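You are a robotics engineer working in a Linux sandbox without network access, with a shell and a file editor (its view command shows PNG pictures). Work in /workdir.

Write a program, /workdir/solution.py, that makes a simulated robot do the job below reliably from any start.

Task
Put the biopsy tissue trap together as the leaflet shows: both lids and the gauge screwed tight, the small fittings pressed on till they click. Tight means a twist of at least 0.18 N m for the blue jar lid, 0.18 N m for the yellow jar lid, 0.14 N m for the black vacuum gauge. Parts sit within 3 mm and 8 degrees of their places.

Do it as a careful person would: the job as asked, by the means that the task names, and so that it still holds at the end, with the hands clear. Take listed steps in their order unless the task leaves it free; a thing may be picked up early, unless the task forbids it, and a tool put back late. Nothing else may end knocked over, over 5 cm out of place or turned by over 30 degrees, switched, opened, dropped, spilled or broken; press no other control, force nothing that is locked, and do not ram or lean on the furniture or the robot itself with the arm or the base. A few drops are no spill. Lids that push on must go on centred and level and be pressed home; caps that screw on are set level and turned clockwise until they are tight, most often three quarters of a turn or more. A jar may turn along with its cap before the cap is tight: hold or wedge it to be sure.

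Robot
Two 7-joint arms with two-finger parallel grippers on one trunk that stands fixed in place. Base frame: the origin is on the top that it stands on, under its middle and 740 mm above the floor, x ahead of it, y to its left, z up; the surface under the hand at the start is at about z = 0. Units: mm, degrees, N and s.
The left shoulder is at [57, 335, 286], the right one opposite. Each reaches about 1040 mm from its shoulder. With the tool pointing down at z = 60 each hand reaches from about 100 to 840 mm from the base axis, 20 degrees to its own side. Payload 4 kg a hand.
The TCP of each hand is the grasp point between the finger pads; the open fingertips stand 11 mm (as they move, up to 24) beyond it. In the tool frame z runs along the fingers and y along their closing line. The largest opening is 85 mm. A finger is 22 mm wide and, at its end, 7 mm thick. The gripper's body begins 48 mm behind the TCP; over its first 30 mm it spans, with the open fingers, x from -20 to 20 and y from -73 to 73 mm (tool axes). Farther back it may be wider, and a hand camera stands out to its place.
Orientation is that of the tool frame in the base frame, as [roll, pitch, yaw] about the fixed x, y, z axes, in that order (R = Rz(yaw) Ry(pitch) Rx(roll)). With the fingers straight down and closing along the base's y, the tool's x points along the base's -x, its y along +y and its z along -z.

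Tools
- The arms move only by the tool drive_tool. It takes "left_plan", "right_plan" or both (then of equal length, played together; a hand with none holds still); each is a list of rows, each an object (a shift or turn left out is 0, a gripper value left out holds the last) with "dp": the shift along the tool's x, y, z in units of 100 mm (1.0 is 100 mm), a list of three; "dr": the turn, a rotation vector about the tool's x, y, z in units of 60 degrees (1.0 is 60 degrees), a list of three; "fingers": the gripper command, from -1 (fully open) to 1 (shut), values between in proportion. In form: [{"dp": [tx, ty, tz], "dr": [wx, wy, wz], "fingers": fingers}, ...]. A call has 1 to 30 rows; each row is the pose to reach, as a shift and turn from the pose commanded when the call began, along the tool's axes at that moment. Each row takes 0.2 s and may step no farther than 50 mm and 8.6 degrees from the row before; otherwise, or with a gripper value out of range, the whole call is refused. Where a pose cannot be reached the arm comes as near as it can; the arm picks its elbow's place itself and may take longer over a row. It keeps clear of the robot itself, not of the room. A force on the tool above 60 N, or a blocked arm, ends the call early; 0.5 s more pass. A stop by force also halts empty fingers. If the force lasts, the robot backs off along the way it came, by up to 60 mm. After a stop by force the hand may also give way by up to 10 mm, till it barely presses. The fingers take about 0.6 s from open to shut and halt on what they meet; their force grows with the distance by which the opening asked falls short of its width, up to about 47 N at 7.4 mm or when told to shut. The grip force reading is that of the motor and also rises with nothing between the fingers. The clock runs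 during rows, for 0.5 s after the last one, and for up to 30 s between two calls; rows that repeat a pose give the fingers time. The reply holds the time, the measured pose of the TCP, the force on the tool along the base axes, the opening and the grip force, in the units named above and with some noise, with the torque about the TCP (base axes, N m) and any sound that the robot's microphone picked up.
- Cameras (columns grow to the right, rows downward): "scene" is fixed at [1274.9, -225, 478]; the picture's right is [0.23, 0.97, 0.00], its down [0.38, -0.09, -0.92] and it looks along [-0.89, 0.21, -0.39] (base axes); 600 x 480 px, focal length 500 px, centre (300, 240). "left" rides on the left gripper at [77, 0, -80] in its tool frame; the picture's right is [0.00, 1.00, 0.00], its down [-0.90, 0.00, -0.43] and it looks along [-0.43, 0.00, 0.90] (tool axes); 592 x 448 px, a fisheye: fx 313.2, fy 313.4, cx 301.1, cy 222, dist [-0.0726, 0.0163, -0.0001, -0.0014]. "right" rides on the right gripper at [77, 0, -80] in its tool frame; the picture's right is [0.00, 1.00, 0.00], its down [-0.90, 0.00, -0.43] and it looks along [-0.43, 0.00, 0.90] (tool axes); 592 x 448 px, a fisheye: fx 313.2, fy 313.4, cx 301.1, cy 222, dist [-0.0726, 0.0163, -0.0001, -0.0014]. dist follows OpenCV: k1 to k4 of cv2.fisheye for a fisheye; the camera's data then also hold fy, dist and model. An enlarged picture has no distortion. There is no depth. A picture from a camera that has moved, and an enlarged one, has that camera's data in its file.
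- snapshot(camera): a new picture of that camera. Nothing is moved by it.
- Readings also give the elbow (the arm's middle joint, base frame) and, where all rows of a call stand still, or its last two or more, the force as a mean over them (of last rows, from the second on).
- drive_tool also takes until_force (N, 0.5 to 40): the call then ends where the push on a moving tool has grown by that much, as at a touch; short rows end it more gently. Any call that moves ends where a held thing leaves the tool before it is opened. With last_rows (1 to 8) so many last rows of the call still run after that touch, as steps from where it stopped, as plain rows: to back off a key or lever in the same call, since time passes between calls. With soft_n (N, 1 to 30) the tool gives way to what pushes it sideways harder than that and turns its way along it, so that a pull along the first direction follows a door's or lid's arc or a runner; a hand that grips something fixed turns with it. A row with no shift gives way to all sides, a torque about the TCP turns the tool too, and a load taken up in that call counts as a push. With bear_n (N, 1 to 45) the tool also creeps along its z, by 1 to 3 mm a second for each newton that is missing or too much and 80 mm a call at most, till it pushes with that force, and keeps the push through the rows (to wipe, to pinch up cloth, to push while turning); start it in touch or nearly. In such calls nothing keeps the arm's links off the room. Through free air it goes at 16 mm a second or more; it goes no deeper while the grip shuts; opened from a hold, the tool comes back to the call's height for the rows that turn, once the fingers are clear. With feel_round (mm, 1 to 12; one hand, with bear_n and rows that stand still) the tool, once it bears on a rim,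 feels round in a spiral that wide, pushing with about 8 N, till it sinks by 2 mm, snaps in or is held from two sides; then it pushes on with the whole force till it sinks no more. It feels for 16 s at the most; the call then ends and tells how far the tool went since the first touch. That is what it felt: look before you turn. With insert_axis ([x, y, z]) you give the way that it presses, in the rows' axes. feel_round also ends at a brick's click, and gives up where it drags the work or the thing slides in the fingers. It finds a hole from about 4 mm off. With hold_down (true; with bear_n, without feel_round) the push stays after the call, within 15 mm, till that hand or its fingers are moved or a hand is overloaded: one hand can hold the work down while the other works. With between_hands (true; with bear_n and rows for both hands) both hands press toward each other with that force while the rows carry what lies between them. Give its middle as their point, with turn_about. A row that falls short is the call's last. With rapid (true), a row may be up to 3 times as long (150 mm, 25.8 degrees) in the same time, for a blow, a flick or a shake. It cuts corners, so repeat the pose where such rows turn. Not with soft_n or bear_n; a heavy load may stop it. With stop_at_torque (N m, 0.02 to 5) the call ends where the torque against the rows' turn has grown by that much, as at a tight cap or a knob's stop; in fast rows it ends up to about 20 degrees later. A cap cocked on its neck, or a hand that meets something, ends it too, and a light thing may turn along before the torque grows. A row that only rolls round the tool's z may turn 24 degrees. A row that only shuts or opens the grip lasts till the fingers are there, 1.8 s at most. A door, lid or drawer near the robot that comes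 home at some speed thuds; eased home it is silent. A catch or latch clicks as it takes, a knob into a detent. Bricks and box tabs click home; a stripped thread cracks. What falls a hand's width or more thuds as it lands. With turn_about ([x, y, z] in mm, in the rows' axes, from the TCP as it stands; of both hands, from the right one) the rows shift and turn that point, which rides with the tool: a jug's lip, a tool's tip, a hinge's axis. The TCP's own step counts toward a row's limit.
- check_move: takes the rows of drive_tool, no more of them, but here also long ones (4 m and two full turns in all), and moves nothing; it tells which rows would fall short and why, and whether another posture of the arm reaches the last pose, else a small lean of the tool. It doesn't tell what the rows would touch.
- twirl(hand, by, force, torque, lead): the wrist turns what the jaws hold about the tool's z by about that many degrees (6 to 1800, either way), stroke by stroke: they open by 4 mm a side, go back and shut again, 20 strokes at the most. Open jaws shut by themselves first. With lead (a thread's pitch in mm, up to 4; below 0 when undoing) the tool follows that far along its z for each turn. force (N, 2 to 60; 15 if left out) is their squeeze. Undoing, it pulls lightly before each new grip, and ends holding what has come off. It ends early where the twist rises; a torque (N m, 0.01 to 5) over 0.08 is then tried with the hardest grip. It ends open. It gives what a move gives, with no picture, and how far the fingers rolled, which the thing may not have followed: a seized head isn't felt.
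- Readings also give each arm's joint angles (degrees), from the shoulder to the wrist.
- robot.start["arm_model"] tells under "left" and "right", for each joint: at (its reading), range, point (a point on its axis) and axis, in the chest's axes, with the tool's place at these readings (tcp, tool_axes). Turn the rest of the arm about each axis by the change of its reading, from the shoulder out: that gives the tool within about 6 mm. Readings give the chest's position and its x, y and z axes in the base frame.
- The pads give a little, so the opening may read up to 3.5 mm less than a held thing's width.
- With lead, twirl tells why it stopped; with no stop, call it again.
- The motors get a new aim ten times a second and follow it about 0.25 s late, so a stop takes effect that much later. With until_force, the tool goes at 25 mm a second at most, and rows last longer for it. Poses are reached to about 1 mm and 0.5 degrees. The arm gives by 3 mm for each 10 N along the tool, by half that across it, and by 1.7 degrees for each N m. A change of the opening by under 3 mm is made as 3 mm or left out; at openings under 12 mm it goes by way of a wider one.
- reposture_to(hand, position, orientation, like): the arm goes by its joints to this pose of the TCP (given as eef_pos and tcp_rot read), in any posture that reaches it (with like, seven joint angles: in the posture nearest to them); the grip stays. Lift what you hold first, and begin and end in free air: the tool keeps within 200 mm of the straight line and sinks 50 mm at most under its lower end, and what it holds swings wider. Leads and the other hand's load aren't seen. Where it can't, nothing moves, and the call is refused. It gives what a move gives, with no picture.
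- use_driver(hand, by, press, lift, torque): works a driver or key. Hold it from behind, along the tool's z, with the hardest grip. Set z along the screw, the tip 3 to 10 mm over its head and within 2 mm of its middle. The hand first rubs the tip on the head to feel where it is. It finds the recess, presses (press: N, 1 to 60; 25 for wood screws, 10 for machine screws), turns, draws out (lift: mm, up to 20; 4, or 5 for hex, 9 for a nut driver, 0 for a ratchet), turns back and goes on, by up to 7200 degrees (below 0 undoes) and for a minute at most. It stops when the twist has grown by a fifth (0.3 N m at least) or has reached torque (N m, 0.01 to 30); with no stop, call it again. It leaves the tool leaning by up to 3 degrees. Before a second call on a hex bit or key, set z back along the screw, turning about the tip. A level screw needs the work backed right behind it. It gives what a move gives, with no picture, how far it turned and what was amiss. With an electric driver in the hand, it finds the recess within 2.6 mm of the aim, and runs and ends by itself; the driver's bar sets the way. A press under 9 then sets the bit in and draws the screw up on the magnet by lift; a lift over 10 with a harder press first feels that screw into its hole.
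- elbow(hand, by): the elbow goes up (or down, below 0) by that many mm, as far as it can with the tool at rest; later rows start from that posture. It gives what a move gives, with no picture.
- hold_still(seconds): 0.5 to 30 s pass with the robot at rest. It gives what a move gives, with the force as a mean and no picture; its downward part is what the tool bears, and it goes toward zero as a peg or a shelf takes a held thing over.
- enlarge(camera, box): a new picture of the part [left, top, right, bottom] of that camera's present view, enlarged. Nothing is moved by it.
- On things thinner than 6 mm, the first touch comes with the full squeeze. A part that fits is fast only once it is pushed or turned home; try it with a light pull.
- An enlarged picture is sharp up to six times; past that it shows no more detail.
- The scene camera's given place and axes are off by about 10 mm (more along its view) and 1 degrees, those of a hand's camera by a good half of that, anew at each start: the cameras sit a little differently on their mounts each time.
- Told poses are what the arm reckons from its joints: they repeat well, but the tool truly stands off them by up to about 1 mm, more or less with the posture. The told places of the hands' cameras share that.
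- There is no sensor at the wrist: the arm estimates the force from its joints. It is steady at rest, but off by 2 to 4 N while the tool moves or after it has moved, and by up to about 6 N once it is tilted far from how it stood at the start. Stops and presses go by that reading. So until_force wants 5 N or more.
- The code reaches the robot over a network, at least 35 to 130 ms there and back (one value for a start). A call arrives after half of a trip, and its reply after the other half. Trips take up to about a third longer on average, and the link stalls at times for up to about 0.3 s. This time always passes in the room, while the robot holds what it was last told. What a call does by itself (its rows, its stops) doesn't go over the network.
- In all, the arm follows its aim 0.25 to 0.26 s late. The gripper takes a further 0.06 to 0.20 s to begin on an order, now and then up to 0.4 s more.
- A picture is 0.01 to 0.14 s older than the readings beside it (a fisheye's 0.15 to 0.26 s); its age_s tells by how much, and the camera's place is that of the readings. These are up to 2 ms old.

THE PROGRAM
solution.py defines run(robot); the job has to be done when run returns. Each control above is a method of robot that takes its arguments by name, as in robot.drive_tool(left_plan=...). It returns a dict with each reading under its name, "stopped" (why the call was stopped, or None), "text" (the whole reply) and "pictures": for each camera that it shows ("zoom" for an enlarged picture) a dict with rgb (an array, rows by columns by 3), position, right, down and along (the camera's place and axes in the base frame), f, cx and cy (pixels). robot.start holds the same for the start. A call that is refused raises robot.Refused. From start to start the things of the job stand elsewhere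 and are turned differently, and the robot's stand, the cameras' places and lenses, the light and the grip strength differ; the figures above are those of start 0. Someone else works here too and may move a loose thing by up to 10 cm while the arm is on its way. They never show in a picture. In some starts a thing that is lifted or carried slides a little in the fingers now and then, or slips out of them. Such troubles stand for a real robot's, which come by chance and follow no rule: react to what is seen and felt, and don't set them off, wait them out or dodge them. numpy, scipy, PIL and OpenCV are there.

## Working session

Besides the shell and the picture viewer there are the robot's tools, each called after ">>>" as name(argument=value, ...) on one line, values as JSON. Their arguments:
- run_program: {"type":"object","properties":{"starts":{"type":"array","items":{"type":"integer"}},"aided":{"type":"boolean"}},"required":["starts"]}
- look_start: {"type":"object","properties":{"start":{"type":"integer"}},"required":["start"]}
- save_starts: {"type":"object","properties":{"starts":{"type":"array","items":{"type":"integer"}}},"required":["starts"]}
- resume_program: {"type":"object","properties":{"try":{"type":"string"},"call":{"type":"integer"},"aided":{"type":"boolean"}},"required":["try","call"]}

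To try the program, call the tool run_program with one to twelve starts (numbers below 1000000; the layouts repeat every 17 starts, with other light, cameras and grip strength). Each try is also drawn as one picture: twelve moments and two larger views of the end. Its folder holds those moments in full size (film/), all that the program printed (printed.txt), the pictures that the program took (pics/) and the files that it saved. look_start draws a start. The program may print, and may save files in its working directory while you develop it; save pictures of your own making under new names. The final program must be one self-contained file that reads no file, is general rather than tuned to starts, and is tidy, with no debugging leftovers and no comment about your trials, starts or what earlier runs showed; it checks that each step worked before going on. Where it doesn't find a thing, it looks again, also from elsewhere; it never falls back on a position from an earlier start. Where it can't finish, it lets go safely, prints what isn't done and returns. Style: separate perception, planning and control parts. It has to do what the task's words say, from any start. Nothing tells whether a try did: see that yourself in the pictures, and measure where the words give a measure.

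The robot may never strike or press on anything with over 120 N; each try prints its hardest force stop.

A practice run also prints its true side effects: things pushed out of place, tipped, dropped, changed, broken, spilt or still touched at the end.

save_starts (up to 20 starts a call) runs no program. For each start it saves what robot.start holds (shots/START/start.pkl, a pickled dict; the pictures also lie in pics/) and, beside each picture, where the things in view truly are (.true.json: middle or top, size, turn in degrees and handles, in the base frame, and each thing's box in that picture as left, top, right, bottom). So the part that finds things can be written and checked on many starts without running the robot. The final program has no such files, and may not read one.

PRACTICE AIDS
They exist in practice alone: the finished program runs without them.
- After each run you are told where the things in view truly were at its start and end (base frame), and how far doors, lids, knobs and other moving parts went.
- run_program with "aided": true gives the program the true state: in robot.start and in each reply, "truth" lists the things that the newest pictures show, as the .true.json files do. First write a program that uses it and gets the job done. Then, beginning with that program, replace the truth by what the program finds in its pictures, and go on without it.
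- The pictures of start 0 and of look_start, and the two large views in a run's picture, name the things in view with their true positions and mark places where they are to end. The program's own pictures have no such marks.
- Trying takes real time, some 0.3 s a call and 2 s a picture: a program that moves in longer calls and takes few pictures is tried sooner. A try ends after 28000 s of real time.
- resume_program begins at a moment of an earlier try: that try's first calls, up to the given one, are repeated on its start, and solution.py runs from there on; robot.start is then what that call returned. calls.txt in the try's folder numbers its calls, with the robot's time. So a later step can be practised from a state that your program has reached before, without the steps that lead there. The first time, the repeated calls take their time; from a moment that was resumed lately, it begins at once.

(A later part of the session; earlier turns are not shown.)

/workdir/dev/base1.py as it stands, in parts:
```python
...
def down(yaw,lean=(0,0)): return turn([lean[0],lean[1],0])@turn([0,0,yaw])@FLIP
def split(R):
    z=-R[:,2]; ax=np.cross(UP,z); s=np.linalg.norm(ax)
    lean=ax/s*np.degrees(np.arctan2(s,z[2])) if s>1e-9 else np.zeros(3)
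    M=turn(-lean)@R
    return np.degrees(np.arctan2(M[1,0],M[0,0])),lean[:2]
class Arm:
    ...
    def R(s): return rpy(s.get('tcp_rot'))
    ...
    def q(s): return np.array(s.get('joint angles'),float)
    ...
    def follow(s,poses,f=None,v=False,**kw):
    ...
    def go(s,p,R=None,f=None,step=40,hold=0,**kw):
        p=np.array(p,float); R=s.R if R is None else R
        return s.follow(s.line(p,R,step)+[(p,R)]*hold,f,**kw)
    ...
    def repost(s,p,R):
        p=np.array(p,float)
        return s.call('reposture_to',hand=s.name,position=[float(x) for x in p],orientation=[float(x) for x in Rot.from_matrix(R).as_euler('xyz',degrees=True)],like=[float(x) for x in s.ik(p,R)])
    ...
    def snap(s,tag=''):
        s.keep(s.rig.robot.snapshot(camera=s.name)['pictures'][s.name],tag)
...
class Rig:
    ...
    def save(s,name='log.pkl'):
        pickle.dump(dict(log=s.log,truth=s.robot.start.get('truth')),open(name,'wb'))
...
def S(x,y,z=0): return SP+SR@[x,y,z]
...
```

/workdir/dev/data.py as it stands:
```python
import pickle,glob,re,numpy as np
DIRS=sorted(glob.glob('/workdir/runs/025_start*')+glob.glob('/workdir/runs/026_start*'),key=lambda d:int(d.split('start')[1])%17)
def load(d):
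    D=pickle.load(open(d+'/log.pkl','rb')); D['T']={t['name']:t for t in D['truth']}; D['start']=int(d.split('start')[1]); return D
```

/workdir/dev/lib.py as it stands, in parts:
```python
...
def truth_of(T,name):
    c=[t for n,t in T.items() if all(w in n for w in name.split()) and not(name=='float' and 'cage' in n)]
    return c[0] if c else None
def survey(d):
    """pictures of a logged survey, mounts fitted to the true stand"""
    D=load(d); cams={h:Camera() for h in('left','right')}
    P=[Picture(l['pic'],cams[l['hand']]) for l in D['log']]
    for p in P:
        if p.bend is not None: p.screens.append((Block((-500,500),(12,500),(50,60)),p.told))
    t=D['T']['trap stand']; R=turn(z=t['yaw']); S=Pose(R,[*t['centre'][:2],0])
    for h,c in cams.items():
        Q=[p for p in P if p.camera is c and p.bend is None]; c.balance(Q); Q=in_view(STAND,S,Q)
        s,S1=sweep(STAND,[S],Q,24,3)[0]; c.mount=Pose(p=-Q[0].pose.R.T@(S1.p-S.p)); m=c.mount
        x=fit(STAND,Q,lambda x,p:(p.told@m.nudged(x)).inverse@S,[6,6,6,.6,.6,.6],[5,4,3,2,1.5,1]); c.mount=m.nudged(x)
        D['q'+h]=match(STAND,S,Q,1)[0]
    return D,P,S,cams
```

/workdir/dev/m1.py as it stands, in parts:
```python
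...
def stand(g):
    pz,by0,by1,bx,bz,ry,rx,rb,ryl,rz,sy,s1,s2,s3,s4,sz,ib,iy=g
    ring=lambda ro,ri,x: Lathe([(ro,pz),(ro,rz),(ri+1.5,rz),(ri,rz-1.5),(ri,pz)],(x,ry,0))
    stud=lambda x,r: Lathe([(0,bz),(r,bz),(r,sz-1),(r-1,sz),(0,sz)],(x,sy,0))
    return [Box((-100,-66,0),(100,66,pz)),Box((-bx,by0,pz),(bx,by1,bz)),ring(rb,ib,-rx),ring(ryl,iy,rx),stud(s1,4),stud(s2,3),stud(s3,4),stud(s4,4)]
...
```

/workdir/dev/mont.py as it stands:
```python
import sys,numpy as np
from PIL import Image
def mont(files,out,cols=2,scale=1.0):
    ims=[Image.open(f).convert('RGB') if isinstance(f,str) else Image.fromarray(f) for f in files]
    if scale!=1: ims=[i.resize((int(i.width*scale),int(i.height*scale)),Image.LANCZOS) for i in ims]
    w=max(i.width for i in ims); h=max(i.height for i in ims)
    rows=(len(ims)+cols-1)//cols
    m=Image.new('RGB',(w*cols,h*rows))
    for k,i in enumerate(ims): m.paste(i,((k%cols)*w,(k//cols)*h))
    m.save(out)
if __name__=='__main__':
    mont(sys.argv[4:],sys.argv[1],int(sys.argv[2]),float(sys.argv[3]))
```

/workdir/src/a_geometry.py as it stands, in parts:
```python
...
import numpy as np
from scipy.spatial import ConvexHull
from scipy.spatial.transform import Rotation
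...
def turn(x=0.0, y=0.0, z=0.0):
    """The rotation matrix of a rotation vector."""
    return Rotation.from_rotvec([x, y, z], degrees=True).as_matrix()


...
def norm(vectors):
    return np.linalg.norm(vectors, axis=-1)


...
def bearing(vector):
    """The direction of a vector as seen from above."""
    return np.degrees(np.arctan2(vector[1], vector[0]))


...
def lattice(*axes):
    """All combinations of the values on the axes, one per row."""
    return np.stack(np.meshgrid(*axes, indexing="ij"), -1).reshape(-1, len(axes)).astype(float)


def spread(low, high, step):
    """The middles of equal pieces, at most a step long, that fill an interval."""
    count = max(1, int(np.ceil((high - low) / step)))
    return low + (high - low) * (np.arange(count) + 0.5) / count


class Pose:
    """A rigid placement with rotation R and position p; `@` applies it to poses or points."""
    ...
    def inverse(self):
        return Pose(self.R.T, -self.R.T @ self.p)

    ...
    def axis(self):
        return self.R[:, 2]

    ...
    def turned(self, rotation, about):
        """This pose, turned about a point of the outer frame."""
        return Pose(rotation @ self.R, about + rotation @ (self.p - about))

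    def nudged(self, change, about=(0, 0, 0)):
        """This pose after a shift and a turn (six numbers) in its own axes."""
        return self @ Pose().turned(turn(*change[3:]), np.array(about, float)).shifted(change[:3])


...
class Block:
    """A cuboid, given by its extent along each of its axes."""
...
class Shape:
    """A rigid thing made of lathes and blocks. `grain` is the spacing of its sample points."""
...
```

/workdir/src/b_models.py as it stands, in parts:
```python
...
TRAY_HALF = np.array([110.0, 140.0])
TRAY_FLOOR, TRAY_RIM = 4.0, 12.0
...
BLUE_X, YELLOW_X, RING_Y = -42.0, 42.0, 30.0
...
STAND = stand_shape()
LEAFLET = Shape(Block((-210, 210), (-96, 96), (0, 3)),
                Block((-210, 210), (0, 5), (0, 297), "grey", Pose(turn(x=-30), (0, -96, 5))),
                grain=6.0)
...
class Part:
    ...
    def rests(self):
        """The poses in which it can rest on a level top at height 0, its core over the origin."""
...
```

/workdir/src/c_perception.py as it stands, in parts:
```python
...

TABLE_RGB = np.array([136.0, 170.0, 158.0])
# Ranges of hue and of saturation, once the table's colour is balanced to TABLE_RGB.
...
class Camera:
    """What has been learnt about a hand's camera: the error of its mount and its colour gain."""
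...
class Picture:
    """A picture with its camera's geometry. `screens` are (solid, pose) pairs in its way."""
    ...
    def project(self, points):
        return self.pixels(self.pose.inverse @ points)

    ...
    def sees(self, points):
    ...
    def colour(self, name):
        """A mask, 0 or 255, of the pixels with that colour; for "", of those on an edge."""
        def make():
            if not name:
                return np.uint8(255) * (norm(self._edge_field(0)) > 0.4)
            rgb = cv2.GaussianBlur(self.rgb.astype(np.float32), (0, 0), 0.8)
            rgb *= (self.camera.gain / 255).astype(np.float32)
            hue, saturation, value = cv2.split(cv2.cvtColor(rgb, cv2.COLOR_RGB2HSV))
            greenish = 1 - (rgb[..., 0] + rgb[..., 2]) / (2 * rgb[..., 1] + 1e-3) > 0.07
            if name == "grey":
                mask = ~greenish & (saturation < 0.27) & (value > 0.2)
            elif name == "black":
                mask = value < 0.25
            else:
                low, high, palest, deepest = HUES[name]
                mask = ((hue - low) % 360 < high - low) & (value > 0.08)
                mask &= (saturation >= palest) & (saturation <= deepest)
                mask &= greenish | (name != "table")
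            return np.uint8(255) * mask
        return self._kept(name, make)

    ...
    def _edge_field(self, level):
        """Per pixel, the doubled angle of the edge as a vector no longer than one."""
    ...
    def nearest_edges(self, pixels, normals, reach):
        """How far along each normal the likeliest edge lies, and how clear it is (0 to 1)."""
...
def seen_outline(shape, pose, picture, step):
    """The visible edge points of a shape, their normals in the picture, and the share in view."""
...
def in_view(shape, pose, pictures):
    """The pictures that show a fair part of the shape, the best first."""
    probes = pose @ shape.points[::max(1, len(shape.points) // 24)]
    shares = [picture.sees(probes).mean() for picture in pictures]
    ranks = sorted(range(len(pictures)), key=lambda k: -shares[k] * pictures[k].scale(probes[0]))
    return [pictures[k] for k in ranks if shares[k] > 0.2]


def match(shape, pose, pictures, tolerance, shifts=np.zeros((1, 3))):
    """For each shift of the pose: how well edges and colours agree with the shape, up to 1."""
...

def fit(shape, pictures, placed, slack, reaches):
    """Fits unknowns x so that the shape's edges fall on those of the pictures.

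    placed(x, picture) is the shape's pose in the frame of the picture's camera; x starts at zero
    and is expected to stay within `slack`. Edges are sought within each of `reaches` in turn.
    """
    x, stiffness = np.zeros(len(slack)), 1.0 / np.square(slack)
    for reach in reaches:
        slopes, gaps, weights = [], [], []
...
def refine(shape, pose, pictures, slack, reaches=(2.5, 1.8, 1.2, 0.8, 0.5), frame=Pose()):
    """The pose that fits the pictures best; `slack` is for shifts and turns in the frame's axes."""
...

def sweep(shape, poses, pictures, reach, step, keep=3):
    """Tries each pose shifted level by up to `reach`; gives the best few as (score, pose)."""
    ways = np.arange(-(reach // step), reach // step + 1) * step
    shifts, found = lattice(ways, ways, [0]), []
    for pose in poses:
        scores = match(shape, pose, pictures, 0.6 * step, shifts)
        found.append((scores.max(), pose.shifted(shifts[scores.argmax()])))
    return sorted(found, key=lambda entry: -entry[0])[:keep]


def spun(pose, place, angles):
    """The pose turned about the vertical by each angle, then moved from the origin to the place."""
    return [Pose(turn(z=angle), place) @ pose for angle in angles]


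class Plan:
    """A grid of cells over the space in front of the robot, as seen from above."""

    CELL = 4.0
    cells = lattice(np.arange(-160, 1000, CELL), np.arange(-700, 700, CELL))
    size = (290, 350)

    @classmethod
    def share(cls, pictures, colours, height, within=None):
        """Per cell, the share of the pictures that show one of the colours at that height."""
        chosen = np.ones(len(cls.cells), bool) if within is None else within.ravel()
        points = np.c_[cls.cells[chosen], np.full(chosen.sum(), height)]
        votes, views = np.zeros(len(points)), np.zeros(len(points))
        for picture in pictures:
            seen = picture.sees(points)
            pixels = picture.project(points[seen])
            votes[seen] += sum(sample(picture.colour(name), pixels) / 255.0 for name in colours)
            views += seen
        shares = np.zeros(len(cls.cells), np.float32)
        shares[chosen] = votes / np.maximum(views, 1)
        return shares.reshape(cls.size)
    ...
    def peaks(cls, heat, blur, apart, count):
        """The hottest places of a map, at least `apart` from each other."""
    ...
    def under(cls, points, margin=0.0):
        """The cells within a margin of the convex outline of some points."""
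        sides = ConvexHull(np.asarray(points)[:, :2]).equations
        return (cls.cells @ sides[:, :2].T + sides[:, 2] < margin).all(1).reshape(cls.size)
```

```bash
cd /workdir && python3 - <<'E'
s=open('src/b_models.py').read()
s=s.replace('(0, 5), (0, 297), "grey"','(0, 4), (0, 300), "grey"')
s=s.replace('''LEAFLET = Shape(''','''TRAY = Shape(*[Block((side * 107, side * 110), (-128, 128), (3, TRAY_RIM)) for side in (-1, 1)],
             *[Block((-98, 98), (side * 137, side * 140), (3, TRAY_RIM)) for side in (-1, 1)],
             *[Block((-9, 9), (0, 3), (3, TRAY_RIM), pose=Pose(turn(z=-45 * a * b), (103 * a, 133 * b, 0)))
               for a in (-1, 1) for b in (-1, 1)], grain=4.0)
LEAFLET = Shape(''')
open('src/b_models.py','w').write(s)
s=open('src/c_perception.py').read()
i=s.index('def fit('); j=s.index('def sweep(')
s=s[:i]+'''def refine(shape, pose, pictures, slack, reaches=(2.5, 1.8, 1.2, 0.8, 0.5), axes=np.eye(3)):
    """The pose at which the shape's edges fall on those of the pictures.

    `slack` tells how far it may be from the given one: three shifts and three turns, along and
    about the given axes. Edges are sought within each of `reaches` in turn.
    """
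    pivot = Pose(axes, pose @ shape.middle)
    within, x, stiffness = pivot.inverse @ pose, np.zeros(6), 1.0 / np.square(slack)
    for reach in reaches:
        slopes, gaps, weights = [], [], []
        probes = [pivot.nudged(x + 0.01 * probe) @ within for probe in np.eye(6)]
        for picture in pictures:
            points, normals, share = seen_outline(shape, pose, picture, 0.5 * shape.grain)
            if len(points) < 8:
                continue
            scale, pixels = picture.scale(pivot.p), picture.project(pose @ points)
            gap, clarity = picture.nearest_edges(pixels, normals, reach * scale)
            moved = np.array([picture.project(probe @ points) for probe in probes]) - pixels
            slopes.append((moved * normals).sum(-1).T / (0.01 * scale))
            gaps.append(gap / scale)
            weights.append(clarity * 60 * share / len(points) / (0.15 ** 2 + (0.6 / scale) ** 2))
        if not gaps:
            break
        slopes, gaps, weights = map(np.concatenate, (slopes, gaps, weights))
        change = np.zeros(6)
        for _ in range(8):
            trust = weights / (1 + ((slopes @ change - gaps) / max(0.15, reach / 2.5)) ** 2) ** 2
            change = np.linalg.solve((slopes.T * trust) @ slopes + np.diag(stiffness),
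                                     (slopes.T * trust) @ gaps - stiffness * x)
        x = x + change
        pose = pivot.nudged(x) @ within
    return pose


'''+s[j:]
s+='''

def level_slack(shift, twist, height=0.05):
    """The slack of a thing that stands on a level top."""
    return [shift, shift, height, 0.02, 0.02, twist]


def best_of(shape, guesses, pictures, slack, reaches, tolerance):
    """Refines each (score, pose) guess and gives the best as (score, pose)."""
    results = [(0.0, None)]
    for _, guess in guesses:
        views = in_view(shape, guess, pictures)[:5]
        pose = refine(shape, guess, views, slack, reaches)
        results.append((match(shape, pose, views, tolerance)[0], pose))
    return max(results, key=lambda result: result[0])


def track(shape, pose, pictures, reach, twist, step=3.0):
    """Finds a large, level thing within a shift of `reach` and a turn of `twist` from a pose."""
    pictures, middle = in_view(shape, pose, pictures)[:5], pose @ shape.middle
    stride = np.degrees(1.5 * step / shape.radius)
    poses = [pose.turned(turn(z=angle), middle) for angle in spread(-twist, twist, stride)]
    return best_of(shape, sweep(shape, poses, pictures, reach, step, 2), pictures,
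                   level_slack(5, 3), step * np.array([1.6, 1.2, 0.8, 0.5, 0.3]), step / 3)


def find_stand(pictures):
    """Finds the empty stand by its blue and its yellow ring; gives (score, pose)."""
    blues, yellows = (Plan.peaks(Plan.share(pictures, [name], 18), 17, 35, 4)
                      for name in ("blue", "yellow"))
    results = [(0.0, None)]
    for blue in blues:
        for yellow in yellows:
            if abs(norm(yellow - blue) - (YELLOW_X - BLUE_X)) < 22:
                between = Pose(turn(z=bearing(yellow - blue)), (*(blue + yellow) / 2, 0))
                results.append(track(STAND, between @ Pose(p=(0, -RING_Y, 0)), pictures, 15, 12))
    return max(results, key=lambda result: result[0])


def calibrate(camera, pictures, stand, stand_slack):
    """Corrects the camera's mount so that its pictures agree on the stand; gives the stand."""
    marks, sightings = lattice([-80, 80], [-50, 50], [0, 25]), []
    for picture in in_view(STAND, stand, pictures):
        rough = sweep(STAND, [stand], [picture], 24, 3.0)[0][1]
        pose = refine(STAND, rough, [picture], [5, 5, 12, 1.5, 1.5, 2], (6, 4, 3, 2, 1.2, 0.8, 0.5))
        seen = marks[picture.sees(pose @ marks)]
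        if match(STAND, pose, [picture], 1.0)[0] > 0.5 and len(seen) >= 4:
            sightings.append((picture, seen, picture.project(pose @ seen)))
    if not sightings:
        return stand
    slack = np.r_[6, 6, 6, 0.7, 0.7, 0.7, level_slack(stand_slack, stand_slack / 2)]

    def misfit(x):
        gaps = [picture.pixels(picture.told.nudged(x[:6]).inverse @ stand.nudged(x[6:]) @ seen)
                - pixels for picture, seen, pixels in sightings]
        return np.concatenate([*[gap.ravel() for gap in gaps], x / slack])

    x = least_squares(misfit, np.zeros(12), loss="soft_l1").x
    camera.mount = Pose().nudged(x[:6])
    return stand.nudged(x[6:])


def find_table(pictures):
    """The corners of the table's top, as far as the pictures show it."""
    patches = Plan.patches(Plan.share(pictures, ["table", "tray"], 0) > 0.4)
    cells = np.vstack([patch for patch in patches if len(patch) > 600] or [Plan.cells])
    return cells[ConvexHull(cells).vertices]


def find_trays(pictures, table):
    teal = (Plan.share(pictures, ["tray"], TRAY_FLOOR, table) > 0.45).astype(np.uint8)
    trays = []
    for patch in Plan.patches(cv2.morphologyEx(teal, cv2.MORPH_OPEN, np.ones((4, 4)))):
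        if len(patch) * Plan.CELL ** 2 > TRAY_HALF.prod() * 1.5:
            middle, (width, length), angle = cv2.minAreaRect(patch.astype(np.float32))
            guess = Pose(turn(z=angle + 90 * (width > length)), (*middle, 0))
            trays.append(track(TRAY, guess, pictures, 9, 3)[1])
    return trays


def find_leaflet(pictures, within):
    """Finds the leaflet, a large grey thing on the table; gives (score, pose)."""
    heat = (Plan.share(pictures, ["table", "tray"], 0, within) < 0.1) & within
    guesses = []
    for place in Plan.peaks(heat.astype(np.float32), 70, 150, 2):
        poses = spun(Pose(), (*place, 0), np.arange(0, 360, 5))
        guesses += sweep(LEAFLET, poses, in_view(LEAFLET, poses[0], pictures)[:5], 70, 14.0)
    results = [track(LEAFLET, guess, pictures, 16, 4, step=4.0)
               for _, guess in sorted(guesses, key=lambda entry: -entry[0])[:3]]
    return max(results + [(0.0, None)], key=lambda result: result[0])


def headings_of(part, rest):
    """The turns about the vertical that have to be tried for a part in that rest."""
    if part.round and abs(rest.axis[2]) > 0.99:
        return [0.0]
    full = 180 if rest.tilt < 1 else 360
    return spread(0, full, np.degrees(7.0 / part.shape.radius))


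def settle(part, guesses, pictures, tolerance=1.0):
    """The best of some guesses at a loose part, refined; gives (score, pose)."""
    slack = [4, 4, 0.5, 0.1, 0.1, 10] if part.round else [4, 4, 1.5, 2, 2, 5]
    return best_of(part.shape, sorted(guesses, key=lambda entry: -entry[0])[:4], pictures, slack,
                   (3, 2.2, 1.5, 1, 0.7, 0.5), tolerance)


def find_part(part, pictures, within, floor):
    """Finds a loose part in some cells of the plan; floor(place) is the height that it lies at."""
    guesses = []
    for rest in part.rests:
        heat = Plan.share(pictures, [part.colour], (rest @ part.core)[2] + 2, within)
        for place in Plan.peaks(heat, 0.35 * part.shape.radius, 16, 6 if part.colour else 25):
            poses = spun(rest, (*place, floor(place)), headings_of(part, rest))
            views = in_view(part.shape, poses[0], pictures)[:3]
            guesses += sweep(part.shape, poses, views, 12, 3.0, 2)
        if rest is part.rests[0] and (upright := settle(part, guesses, pictures))[0] > SURE:
            return upright
    return settle(part, guesses, pictures)
'''
s=s.replace('''TABLE_RGB =''','''SURE = 0.55  # a match this good is no chance likeness
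TABLE_RGB =''',1)
open('src/c_perception.py','w').write(s)
s=open('src/a_geometry.py').read()
s=s.replace('from scipy.spatial import','from scipy.optimize import least_squares\nfrom scipy.spatial import',1)
open('src/a_geometry.py','w').write(s)
s=open('dev/lib.py').read()
i=s.index("        s,S1=sweep"); j=s.index("        D['q'+h]")
s=s[:i]+"        calibrate(c,Q,S,.01)\n"+s[j:]
open('dev/lib.py','w').write(s)
E
cat > /tmp/t3.py <<'E'
import sys; sys.path.insert(0,'/workdir/dev')
from lib import *
def err(p,t,per=360): return np.r_[p.p[:2]-t['centre'][:2],(bearing(p.R[:,0])-t['yaw']+per/2)%per-per/2].round(1)
for d in DIRS[int(sys.argv[1])::2]:
    t0=time.time(); D,P,S,cams=survey(d); T=D['T']; tiles=[p for p in P if p.bend is None]; tm=[time.time()]
    out=[D['start']]
    for c in cams.values():
        s,p=find_stand([p for p in tiles if p.camera is c]); out+=[round(s,2),err(p,T['trap stand'])]
    tm.append(time.time())
    tb=find_table(P); table=Plan.under(tb); tr=find_trays(P,table); tm.append(time.time())
    out+=[len(tr),min((err(p,T['trap jar tray' if 'trap jar tray' in T else [n for n in T if 'tray' in n][0]],180) for p in tr),key=norm)]
    s,L=find_leaflet(P,table&~Plan.under(S@STAND.points,10)); tm.append(time.time())
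    print(*out,round(s,2),err(L,T['trap leaflet']),np.diff(tm))
    pickle.dump((tb,[(t.R,t.p) for t in tr],(L.R,L.p)),open(f"/tmp/s{D['start']}.pkl",'wb'))
E
export OMP_NUM_THREADS=1 OPENBLAS_NUM_THREADS=1; python3 /tmp/t3.py 0 > /tmp/o0 2>&1 & python3 /tmp/t3.py 1; wait; cat /tmp/o0
```

```text
0 0.84 [ 0.   0.3 -0. ] 0.87 [ 0.1  0.1 -0.2] 2 [2.6 2.  0.1] 0.78 [1.  0.2 0. ] [6.18 1.93 3.7 ]
Traceback (most recent call last):
  File "/tmp/t3.py", line 8, in <module>
    s,p=find_stand([p for p in tiles if p.camera is c]); out+=[round(s,2),err(p,T['trap stand'])]
                                                                          ~~~^^^^^^^^^^^^^^^^^^^
  File "/tmp/t3.py", line 3, in err
    def err(p,t,per=360): return np.r_[p.p[:2]-t['centre'][:2],(bearing(p.R[:,0])-t['yaw']+per/2)%per-per/2].round(1)
                                       ^^^
AttributeError: 'NoneType' object has no attribute 'p'Traceback (most recent call last):
  File "/tmp/t3.py", line 8, in <module>
    s,p=find_stand([p for p in tiles if p.camera is c]); out+=[round(s,2),err(p,T['trap stand'])]
                                                                          ~~~^^^^^^^^^^^^^^^^^^^
  File "/tmp/t3.py", line 3, in err
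    def err(p,t,per=360): return np.r_[p.p[:2]-t['centre'][:2],(bearing(p.R[:,0])-t['yaw']+per/2)%per-per/2].round(1)
                                       ^^^
AttributeError: 'NoneType' object has no attribute 'p'
```

```bash
cd /workdir && python3 - <<'E'
s=open('src/c_perception.py').read()
s=s.replace('''    blues, yellows = (Plan.peaks(Plan.share(pictures, [name], 18), 17, 35, 4)
                      for name in ("blue", "yellow"))
    results = [(0.0, None)]
    for blue in blues:
        for yellow in yellows:
''','''    def rings(colour, radius):
        ways = np.arange(-10, 11) * Plan.CELL
        hoop = np.exp(-((np.hypot(ways, ways[:, None]) - radius) / 5) ** 2)
        heat = cv2.filter2D(Plan.share(pictures, [colour], 18), -1, hoop / hoop.sum())
        return Plan.peaks(heat, 2, 40, 4)

    results, yellows = [(0.0, None)], rings("yellow", 22.5)
    for blue in rings("blue", 27.5):
        for yellow in yellows:
''')
s=s.replace('(YELLOW_X - BLUE_X)) < 22','(YELLOW_X - BLUE_X)) < 14').replace('pictures, 15, 12))','pictures, 9, 8))')
open('src/c_perception.py','w').write(s)
E
export OMP_NUM_THREADS=1 OPENBLAS_NUM_THREADS=1; python3 /tmp/t3.py 0 > /tmp/o0 2>&1 & python3 /tmp/t3.py 1; wait; cat /tmp/o0
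```

```text
18 0.86 [-0.   0.1  0.1] 0.84 [-0.1  0.1  0. ] 2 [ 0.6  0.7 -0.1] 0.82 [ 1.2  0.4 -0.3] [5.38 1.99 3.82]
20 0.84 [0.  0.  0.2] 0.83 [0.  0.  0.3] 2 [-0.6 -1.1  0.2] 0.73 [ 0.2  1.4 -0.3] [5.28 1.86 3.55]
22 0.83 [-0.2 -0.3  0.5] 0.84 [ 0.  -0.   0.3] 2 [-1.1 -0.1 -0.5] 0.76 [-0.4  0.6 -0.2] [13.01  1.84  3.65]
24 0.86 [-0.  -0.1 -0.3] 0.85 [-0.   0.1 -0.2] 2 [ 0.1 -0.1 -0.1] 0.76 [0.2 0.2 0.2] [8.22 1.8  3.49]
26 0.87 [ 0.  -0.   0.1] 0.87 [0.1 0.  0.1] 2 [ 0.2 -0.3  0.3] 0.75 [ 0.5  0.2 -0. ] [5.05 1.8  3.7 ]
28 0.86 [ 0.  -0.1  0. ] 0.85 [ 0.1 -0.2  0.2] 2 [-2.1  1.2 -0. ] 0.72 [0.  0.1 0. ] [5.83 2.13 3.88]
30 0.87 [ 0.  -0.  -0.1] 0.84 [-0.  0. -0.] 2 [ 0.9 -0.4  0.3] 0.77 [ 2.3 -0.8  0.1] [11.38  1.9   3.77]
0 0.84 [ 0.   0.3 -0.1] 0.87 [ 0.1  0.1 -0.2] 2 [2.6 2.  0.1] 0.78 [1.  0.2 0. ] [5.52 2.02 3.73]
2 0.85 [-0.  -0.1 -0.2] 0.83 [-0.  -0.1 -0.1] 2 [ 0.2 -0.6  0.1] 0.81 [0.8 1.  0.2] [5.34 1.88 3.69]
21 0.88 [ 0.1 -0.   0.1] 0.81 [ 0. -0.  0.] 2 [-0.   0.5  0.4] 0.82 [ 0.2  0.2 -0.2] [9.86 1.77 3.47]
23 0.85 [ 0.1 -0.1 -0.4] 0.85 [ 0.   0.2 -0.3] 2 [ 0.1 -0.5  0.1] 0.7 [ 0.1 -0.2  0.4] [11.99  1.78  3.7 ]
25 0.85 [-0.1 -0.2  0.1] 0.82 [-0.1  0.2  0.1] 2 [ 1.3 -0.6  0. ] 0.8 [ 1.6 -0.6  0.4] [7.31 1.81 3.87]
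27 0.88 [0.1 0.  0.1] 0.82 [-0.2  0.4  0.2] 2 [ 2.   3.  -0.1] 0.77 [ 0.5  1.1 -0.3] [10.27  2.04  3.74]
29 0.88 [ 0.1 -0.   0.2] 0.85 [-0.1 -0.1  0.2] 2 [-1.9 -1.   0.7] 0.79 [-0.6 -0.3 -0.3] [6.8  1.86 3.38]
31 0.86 [ 0.  -0.1  0. ] 0.86 [0.  0.1 0.1] 2 [-1.   1.2  0.5] 0.76 [0.8 1.1 0.2] [5.12 1.82 3.63]
```

```bash
cd /workdir && cat > /tmp/t4.py <<'E'
import sys; sys.path.insert(0,'/workdir/dev')
from lib import *
ORDER=sorted(PARTS.values(),key=lambda p:(p.colour=='',p.colour=='grey',-p.shape.radius))
for d in DIRS[int(sys.argv[1])::2]:
    D,P,S,cams=survey(d); T=D['T']; tiles=[p for p in P if p.bend is None]
    tb,tr,L=pickle.load(open(f"/tmp/s{D['start']}.pkl",'rb')); L=Pose(*L); tr=[Pose(*t) for t in tr]
    for p in P: p.screens.append((LEAFLET.solids[1],L))
    within=Plan.under(tb,5)&~Plan.under(S@STAND.points,3)&~Plan.under(L@LEAFLET.points,3)
    floor=lambda q: 4.*any((np.abs((t.inverse@[*q[:2],0])[:2])<TRAY_HALF).all() for t in tr)
    out=[]; t0=time.time()
    for part in ORDER:
        t1=time.time(); s,pose=find_part(part,tiles,within,floor); t=truth_of(T,part.name)
        if pose is None: out.append(part.name+' NONE'); continue
        c=pose@[0,0,part.shape.height/2]; e=norm(c-t['centre']); within&=~Plan.under(pose@part.shape.points,4)
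        bad=e>3.5 or abs(pose.tilt-t['tilt'])>8
        out.append(f"{part.name.split()[-1][:4]} {s*100:.0f}"+(f" BAD(e{e:.0f} t{pose.tilt:.0f}/{t['tilt']})" if bad else '')+(f" [{time.time()-t1:.0f}s]" if time.time()-t1>4 else ''))
    print(D['start'],*out,f"{time.time()-t0:.0f}s",flush=True)
E
export OMP_NUM_THREADS=1 OPENBLAS_NUM_THREADS=1; python3 /tmp/t4.py 0 > /tmp/o0 2>&1 & python3 /tmp/t4.py 1; wait; cat /tmp/o0
```

```text
18 bask 80 lid 79 lid 85 valv 55 floa 87 sile 45 knob 90 pipe 15 BAD(e672 t0/0) [6s] cage 36 BAD(e565 t90/0) filt 20 BAD(e907 t122/90) gaug 13 BAD(e814 t55/0) jar 31 BAD(e349 t90/0) [6s] jar 34 BAD(e72 t180/0) [4s] barb 58 31s
20 bask 80 lid 71 lid 84 valv 37 floa 86 sile 36 knob 89 pipe 14 BAD(e298 t90/3) [7s] cage 19 BAD(e554 t90/0) filt 22 BAD(e415 t122/90) gaug 11 BAD(e379 t55/0) jar 18 BAD(e162 t180/0) [7s] jar 27 BAD(e436 t90/0) [4s] barb 55 [5s] 35s
22 bask 79 lid 79 lid 86 valv 54 floa 88 sile 40 knob 91 pipe 20 BAD(e269 t0/3) [6s] cage 22 BAD(e618 t90/0) filt 25 BAD(e399 t0/90) gaug 11 BAD(e397 t55/0) jar 26 BAD(e327 t90/0) [5s] jar 38 BAD(e86 t0/0) barb 62 25s
24 bask 82 lid 75 lid 83 valv 48 floa 88 sile 35 knob 91 pipe 23 BAD(e239 t0/3) [5s] cage 40 BAD(e535 t90/0) filt 14 BAD(e551 t61/90) gaug 15 BAD(e370 t55/0) jar 22 BAD(e156 t180/0) [5s] jar 31 BAD(e539 t90/0) barb 56 23s
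26 bask 82 lid 81 lid 86 valv 41 floa 88 sile 40 knob 88 pipe 18 BAD(e296 t0/0) [5s] cage 43 BAD(e531 t90/0) filt 13 BAD(e519 t61/90) gaug 13 BAD(e375 t55/0) jar 26 BAD(e318 t90/0) [5s] jar 38 BAD(e51 t0/0) barb 58 23s
28 bask 80 lid 79 lid 84 valv 51 floa 88 sile 51 knob 91 pipe 21 BAD(e213 t0/3) [6s] cage 47 BAD(e563 t90/0) filt 15 BAD(e475 t122/90) gaug 12 BAD(e577 t55/0) jar 28 BAD(e100 t180/0) [5s] jar 53 BAD(e405 t180/0) barb 58 25s
30 bask 80 lid 75 lid 78 valv 57 floa 88 sile 44 knob 89 pipe 20 BAD(e306 t0/0) [6s] cage 21 BAD(e638 t90/0) filt 18 BAD(e923 t0/0) gaug 10 BAD(e372 t55/0) jar 34 BAD(e616 t0/0) [5s] jar 36 BAD(e121 t0/0) barb 54 [4s] 28s
0 bask 81 lid 80 lid 86 valv 54 floa 89 sile 41 knob 88 pipe 19 BAD(e718 t90/0) [7s] cage 39 BAD(e598 t90/0) filt 11 BAD(e344 t122/90) [4s] gaug 17 BAD(e646 t55/0) jar 29 BAD(e100 t180/0) [6s] jar 38 BAD(e151 t0/0) [4s] barb 60 31s
2 bask 81 lid 78 lid 86 valv 51 floa 89 sile 38 knob 90 pipe 20 BAD(e810 t90/0) [5s] cage 24 BAD(e625 t90/0) filt 15 BAD(e961 t122/61) gaug 14 BAD(e815 t55/0) jar 21 BAD(e191 t0/0) [7s] jar 29 BAD(e531 t180/0) [5s] barb 61 30s
21 bask 80 lid 79 lid 82 valv 42 floa 89 sile 36 knob 88 pipe 17 BAD(e339 t0/3) [6s] cage 23 BAD(e775 t90/0) filt 15 BAD(e520 t90/90) gaug 7 BAD(e618 t55/0) jar 22 BAD(e140 t180/0) [5s] jar 28 BAD(e460 t180/0) barb 61 25s
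23 bask 80 lid 74 lid 82 valv 41 floa 88 sile 40 knob 88 pipe 20 BAD(e351 t0/3) [6s] cage 22 BAD(e732 t90/0) filt 21 BAD(e930 t122/90) gaug 9 BAD(e518 t0/0) jar 24 BAD(e328 t90/0) [5s] jar 36 BAD(e79 t180/0) barb 60 26s
25 bask 79 lid 73 lid 84 valv 48 floa 87 sile 41 knob 88 pipe 16 BAD(e270 t90/3) [4s] cage 30 BAD(e553 t90/0) filt 22 BAD(e213 t122/0) gaug 10 BAD(e375 t55/0) jar 28 BAD(e608 t180/0) [5s] jar 49 BAD(e394 t180/0) barb 58 22s
27 bask 82 lid 77 lid 85 valv 41 floa 89 sile 40 knob 86 pipe 17 BAD(e283 t0/3) [6s] cage 42 BAD(e563 t90/0) filt 14 BAD(e306 t122/90) gaug 11 BAD(e608 t55/0) jar 29 BAD(e103 t180/0) [5s] jar 49 BAD(e402 t180/0) barb 59 24s
29 bask 78 lid 81 lid 86 valv 46 floa 88 sile 49 knob 87 pipe 17 BAD(e325 t0/0) [6s] cage 34 BAD(e467 t90/0) filt 26 BAD(e262 t0/90) gaug 16 BAD(e337 t55/0) jar 22 BAD(e146 t180/0) [5s] jar 30 BAD(e560 t90/0) barb 58 24s
31 bask 78 lid 80 lid 87 valv 51 floa 90 sile 44 knob 92 pipe 17 BAD(e257 t0/3) [6s] cage 33 BAD(e702 t90/0) filt 13 BAD(e605 t61/90) gaug 11 BAD(e382 t55/0) jar 19 BAD(e155 t0/0) [5s] jar 28 BAD(e517 t180/0) barb 60 25s
```

```bash
cd /workdir && python3 - <<'E'
s=open('src/c_perception.py').read()
s=s.replace('''        """A mask, 0 or 255, of the pixels with that colour; for "", of those on an edge."""
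        def make():
            if not name:
                return np.uint8(255) * (norm(self._edge_field(0)) > 0.4)
''','''        """A mask, 0 or 255, of the pixels with that colour; for "", of those among curved edges."""
        def make():
            if not name:
                field = self._edge_field(0) * (norm(self._edge_field(0)) > 0.3)[..., None]
                mixed = (cv2.GaussianBlur(norm(field), (0, 0), 9)
                         - norm(cv2.GaussianBlur(field, (0, 0), 9)))
                return np.uint8(255 * np.clip(mixed / 0.2, 0, 1))
''')
s=s.replace('''        heat = Plan.share(pictures, [part.colour], (rest @ part.core)[2] + 2, within)
        for place in Plan.peaks(heat, 0.35 * part.shape.radius, 16, 6 if part.colour else 25):
''','''        heat = Plan.share(pictures, [part.colour], (rest @ part.core)[2] + 2, Plan.grown(within, 60))
        heat = cv2.morphologyEx(heat, cv2.MORPH_TOPHAT, np.ones((19, 19))) * within
        for place in Plan.peaks(heat, 0.35 * part.shape.radius, 16, 10 if part.colour else 20):
''')
s=s.replace('''    @classmethod
    def patches(''','''    @classmethod
    def grown(cls, mask, margin):
        return cv2.distanceTransform((~mask).astype(np.uint8), cv2.DIST_L2, 3) <= margin / cls.CELL

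    @classmethod
    def patches(''')
open('src/c_perception.py','w').write(s)
s=open('/tmp/t4.py').read()
s=s.replace("within=Plan.under(tb,5)&","within=Plan.under(tb,0)&(np.min([norm(Plan.cells-c)-r for c,r in (((0,0),40),((60,330),52),((60,-330),52))],0)>0).reshape(Plan.size)&")
s=s.replace("    print(D['start'],*out","    pickle.dump(res,open(f\"/tmp/p{D['start']}.pkl\",'wb'))\n    print(D['start'],*out").replace("out=[]; t0","res={}; out=[]; t0").replace("        c=pose@","        res[part.name]=(pose.R,pose.p); c=pose@")
open('/tmp/t4.py','w').write(s)
E
export OMP_NUM_THREADS=1 OPENBLAS_NUM_THREADS=1; python3 /tmp/t4.py 0 > /tmp/o0 2>&1 & python3 /tmp/t4.py 1; wait; cat /tmp/o0
```

```text
18 bask 80 lid 79 lid 85 valv 55 floa 87 sile 45 knob 90 pipe 23 BAD(e304 t0/0) [10s] cage 36 BAD(e565 t90/0) filt 42 BAD(e96 t0/90) [5s] gaug 16 BAD(e804 t0/0) jar 27 BAD(e103 t180/0) [10s] jar 34 BAD(e78 t0/0) [4s] barb 58 41s
20 bask 80 lid 71 lid 84 valv 37 floa 86 sile 36 knob 89 pipe 21 BAD(e324 t0/3) [10s] cage 36 BAD(e562 t90/0) filt 43 BAD(e162 t0/90) [5s] gaug 23 BAD(e817 t55/0) jar 26 BAD(e97 t180/0) [7s] jar 37 BAD(e106 t0/0) [5s] barb 55 [4s] 43s
22 bask 79 lid 79 lid 86 valv 54 floa 88 sile 40 knob 91 pipe 20 BAD(e268 t0/3) [7s] cage 27 BAD(e623 t90/0) filt 26 BAD(e423 t122/90) [7s] gaug 29 BAD(e6 t55/0) jar 27 BAD(e97 t180/0) [6s] jar 38 BAD(e86 t0/0) [6s] barb 62 41s
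24 bask 82 lid 75 lid 83 valv 48 floa 88 sile 35 knob 91 pipe 23 BAD(e253 t0/3) [12s] cage 40 BAD(e543 t90/0) filt 37 BAD(e161 t0/90) [6s] gaug 24 BAD(e819 t55/0) jar 30 BAD(e102 t180/0) [9s] jar 39 BAD(e82 t180/0) [5s] barb 56 46s
26 bask 82 lid 81 lid 86 valv 41 floa 88 sile 40 knob 88 pipe 23 BAD(e301 t0/0) [10s] cage 34 BAD(e533 t90/0) filt 26 BAD(e203 t122/90) [7s] gaug 24 BAD(e817 t55/0) jar 52 [7s] jar 61 barb 58 39s
28 bask 80 lid 79 lid 84 valv 51 floa 88 sile 51 knob 91 pipe 25 BAD(e245 t0/3) [8s] cage 39 BAD(e561 t90/0) filt 44 BAD(e109 t0/90) [6s] gaug 23 BAD(e814 t55/0) jar 27 BAD(e97 t180/0) [7s] jar 37 BAD(e166 t180/0) [5s] barb 58 37s
30 bask 80 lid 75 lid 78 valv 57 floa 88 sile 44 knob 89 pipe 21 BAD(e349 t0/0) [12s] cage 36 BAD(e462 t90/0) filt 69 gaug 26 BAD(e325 t0/0) jar 27 BAD(e98 t180/0) [7s] jar 47 BAD(e402 t180/0) barb 55 [5s] 40s
0 bask 81 lid 80 lid 86 valv 54 floa 89 sile 41 knob 88 pipe 19 BAD(e272 t0/0) [7s] cage 26 BAD(e775 t90/0) filt 26 BAD(e238 t122/90) gaug 18 BAD(e646 t55/0) jar 29 BAD(e96 t180/0) [5s] jar 49 BAD(e406 t180/0) [5s] barb 60 29s
2 bask 81 lid 78 lid 86 valv 51 floa 89 sile 38 knob 90 pipe 20 BAD(e810 t90/0) [13s] cage 44 BAD(e512 t90/0) filt 39 BAD(e183 t0/61) [7s] gaug 14 BAD(e581 t55/0) jar 32 BAD(e97 t180/0) [9s] jar 33 BAD(e104 t0/0) [5s] barb 61 50s
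21 bask 80 lid 79 lid 82 valv 42 floa 89 sile 36 knob 88 pipe 24 BAD(e332 t0/3) [10s] cage 14 BAD(e626 t90/0) filt 38 BAD(e158 t0/90) [9s] gaug 25 BAD(e817 t55/0) jar 29 BAD(e98 t180/0) [6s] jar 36 BAD(e90 t0/0) [5s] barb 61 45s
23 bask 80 lid 74 lid 82 valv 41 floa 88 sile 40 knob 88 pipe 21 BAD(e354 t0/3) [14s] cage 24 BAD(e451 t90/0) filt 42 BAD(e128 t0/90) [6s] gaug 12 BAD(e372 t55/0) jar 30 BAD(e104 t180/0) [7s] jar 35 BAD(e81 t0/0) barb 60 46s
25 bask 79 lid 73 lid 84 valv 48 floa 87 sile 41 knob 88 pipe 18 BAD(e459 t90/3) [9s] cage 31 BAD(e552 t90/0) filt 72 gaug 93 jar 26 BAD(e102 t180/0) [8s] jar 34 BAD(e58 t0/0) [5s] barb 58 32s
27 bask 82 lid 77 lid 85 valv 41 floa 89 sile 40 knob 86 pipe 19 BAD(e283 t0/3) [12s] cage 40 BAD(e571 t90/0) filt 42 BAD(e188 t0/90) [6s] gaug 13 BAD(e376 t55/0) jar 29 BAD(e105 t180/0) [6s] jar 39 BAD(e105 t0/0) barb 59 41s
29 bask 78 lid 81 lid 86 valv 46 floa 88 sile 49 knob 87 pipe 26 BAD(e327 t0/0) [12s] cage 43 BAD(e531 t90/0) filt 21 BAD(e935 t122/90) [6s] gaug 16 BAD(e813 t55/0) jar 29 BAD(e494 t180/0) [5s] jar 54 barb 45 BAD(e147 t0/0) [5s] 45s
31 bask 78 lid 80 lid 87 valv 51 floa 90 sile 44 knob 92 pipe 22 BAD(e270 t0/3) [12s] cage 31 BAD(e451 t90/0) filt 54 [7s] gaug 94 jar 26 BAD(e100 t180/0) [7s] jar 34 BAD(e63 t0/0) barb 60 40s
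```

```bash
cd /workdir && cat > /tmp/t5.py <<'E'
import sys; sys.path.insert(0,'/workdir/dev')
from lib import *
D,P,S,cams=survey(DIRS[1]); T=D['T']; tiles=[p for p in P if p.bend is None]
tb,tr,L=pickle.load(open(f"/tmp/s{D['start']}.pkl",'rb')); L=Pose(*L)
for p in P: p.screens.append((LEAFLET.solids[1],L))
within=Plan.under(tb,0)&~Plan.under(S@STAND.points,3)&~Plan.under(L@LEAFLET.points,3)
ims=[]
for c,z in (('grey',32),('',35)):
    h=Plan.share(tiles,[c],z,Plan.grown(within,60)); h2=cv2.morphologyEx(h, cv2.MORPH_TOPHAT, np.ones((19, 19))) * within
    for q in (h,h2): ims.append(np.dstack([np.uint8(q[::-1,::-1]*255)]*3))
mont(ims,'/tmp/a.png',4,1.3)
for n in ('float cage','collecting jar','vacuum gauge'):
    t=truth_of(T,n); p=Pose(p=[*t['centre'][:2],t['foot_top_z'][0]]); V=in_view(PARTS[n].shape,p,tiles)
    print(n,p.p,len(V),[round(match(PARTS[n].shape,p,[v],1.5)[0],2) for v in V],[v.sees(p.p[None]+[0,0,20])[0] for v in V])
E
python3 /tmp/t5.py
```

```text
float cage [ 575. -108.    4.] 7 [np.float64(0.92), np.float64(0.83), np.float64(0.77), np.float64(0.94), np.float64(0.88), np.float64(0.89), np.float64(0.75)] [np.True_, np.True_, np.True_, np.True_, np.True_, np.True_, np.True_]
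collecting jar [ 585. -231.    4.] 7 [np.float64(0.5), np.float64(0.34), np.float64(0.4), np.float64(0.41), np.float64(0.56), np.float64(0.48), np.float64(0.55)] [np.True_, np.True_, np.True_, np.True_, np.True_, np.True_, np.True_]
vacuum gauge [269. 141.   4.] 6 [np.float64(0.94), np.float64(0.94), np.float64(0.9), np.float64(0.87), np.float64(0.75), np.float64(0.94)] [np.True_, np.True_, np.True_, np.True_, np.True_, np.True_]
```

View /tmp/a.png

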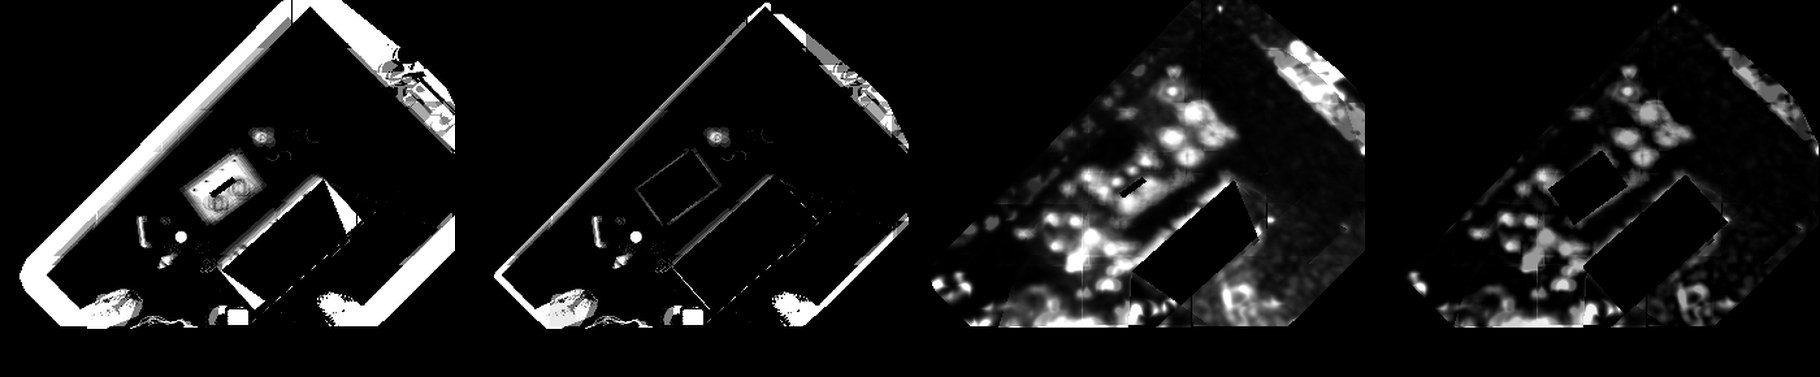

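```bash
cd /workdir && cat > /tmp/t6.py <<'E'
import sys; sys.path.insert(0,'/workdir/dev')
from lib import *
ims=[]
for k in (0,2,11):
    D,P,S,cams=survey(DIRS[k])
    for j in (12,27):
        p=P[j]; ims.append(cv2.resize(p.rgb[130:400,100:500],None,fx=1.5,fy=1.5,interpolation=cv2.INTER_CUBIC))
import pickle
for s in (0,2,11):
    st=pickle.load(open(f'/workdir/shots/{s}/start.pkl','rb')); pic=st['pictures']['scene']; c=Camera(); p=Picture(pic,c)
    im=cv2.resize(p.rgb,None,fx=2,fy=2,interpolation=cv2.INTER_CUBIC)
    for z in range(0,700,50):
        u=(p.project(np.array([0,0,z*1.]))*2).astype(int); cv2.circle(im,tuple(u),2,(255,0,0),-1)
    u=(p.project(np.array([0,0,0.]))*2).astype(int); x0=max(0,u[0]-300); y0=max(0,u[1]-440); ims.append(im[y0:y0+500,x0:x0+600]); print(s,pic['position'])
mont(ims,'/tmp/a.png',3)
E
python3 /tmp/t6.py
```

```text
0 [1274.9 -225.   478. ]
2 [2418.1  895.3  904. ]Traceback (most recent call last):
  File "/tmp/t6.py", line 10, in <module>
    st=pickle.load(open(f'/workdir/shots/{s}/start.pkl','rb')); pic=st['pictures']['scene']; c=Camera(); p=Picture(pic,c)
                   ~~~~^^^^^^^^^^^^^^^^^^^^^^^^^^^^^^^^^^^^^^
FileNotFoundError: [Errno 2] No such file or directory: '/workdir/shots/11/start.pkl'
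```

View /tmp/a.png

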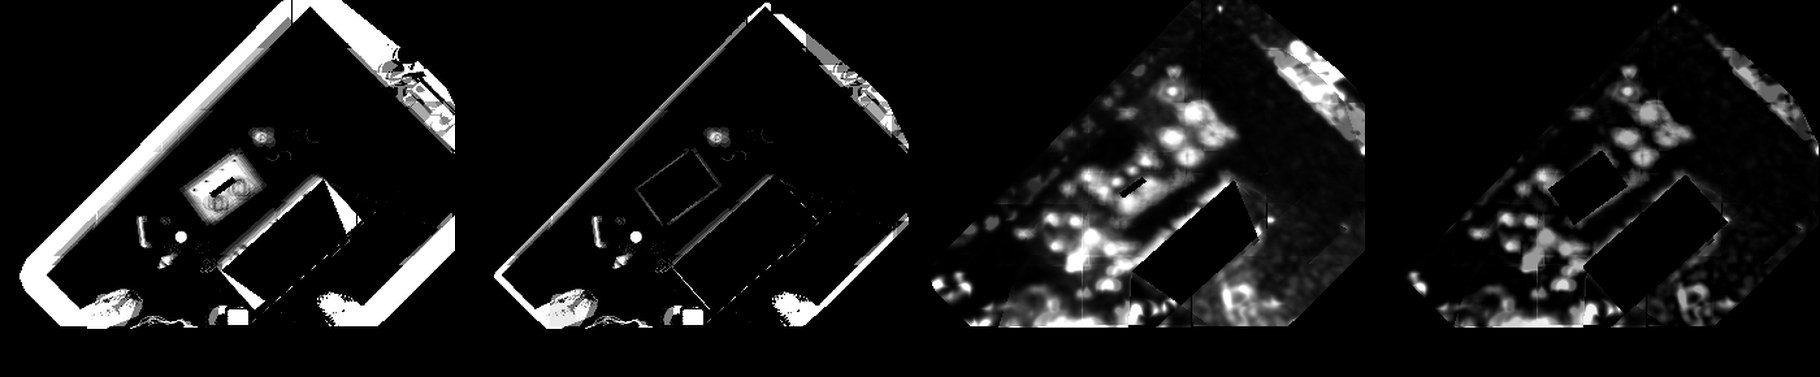

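```bash
cd /workdir && cat > dev/e15.py <<'E'
def pose(yaw,pitch=0): return down(yaw)@turn([0,pitch,0])
QUIET=True
def run(robot):
    g=Rig(robot); R=pose(0,10)
    st=lambda A,x,y: np.array([x,y*A.side,470])-R@[77,0,-80]
    for A in (g.L,g.Rt): A.follow([(A.p+[0,0,(380-A.p[2])*k/4],A.R) for k in range(1,5)])
    for A in (g.L,g.Rt): A.repost(st(A,420,400),R)
    A=g.L
    for p,yaw,pitch in [((300,200,330),35,-30),((330,60,330),10,-35),((200,230,200),60,-25),((180,160,150),45,-10)]:
        A.go(p,pose(yaw,pitch),hold=2); print(A.p,A.q); A.snap()
    g.save()
E
cat dev/base1.py dev/e15.py > solution.py
```

```text
(no output)
```

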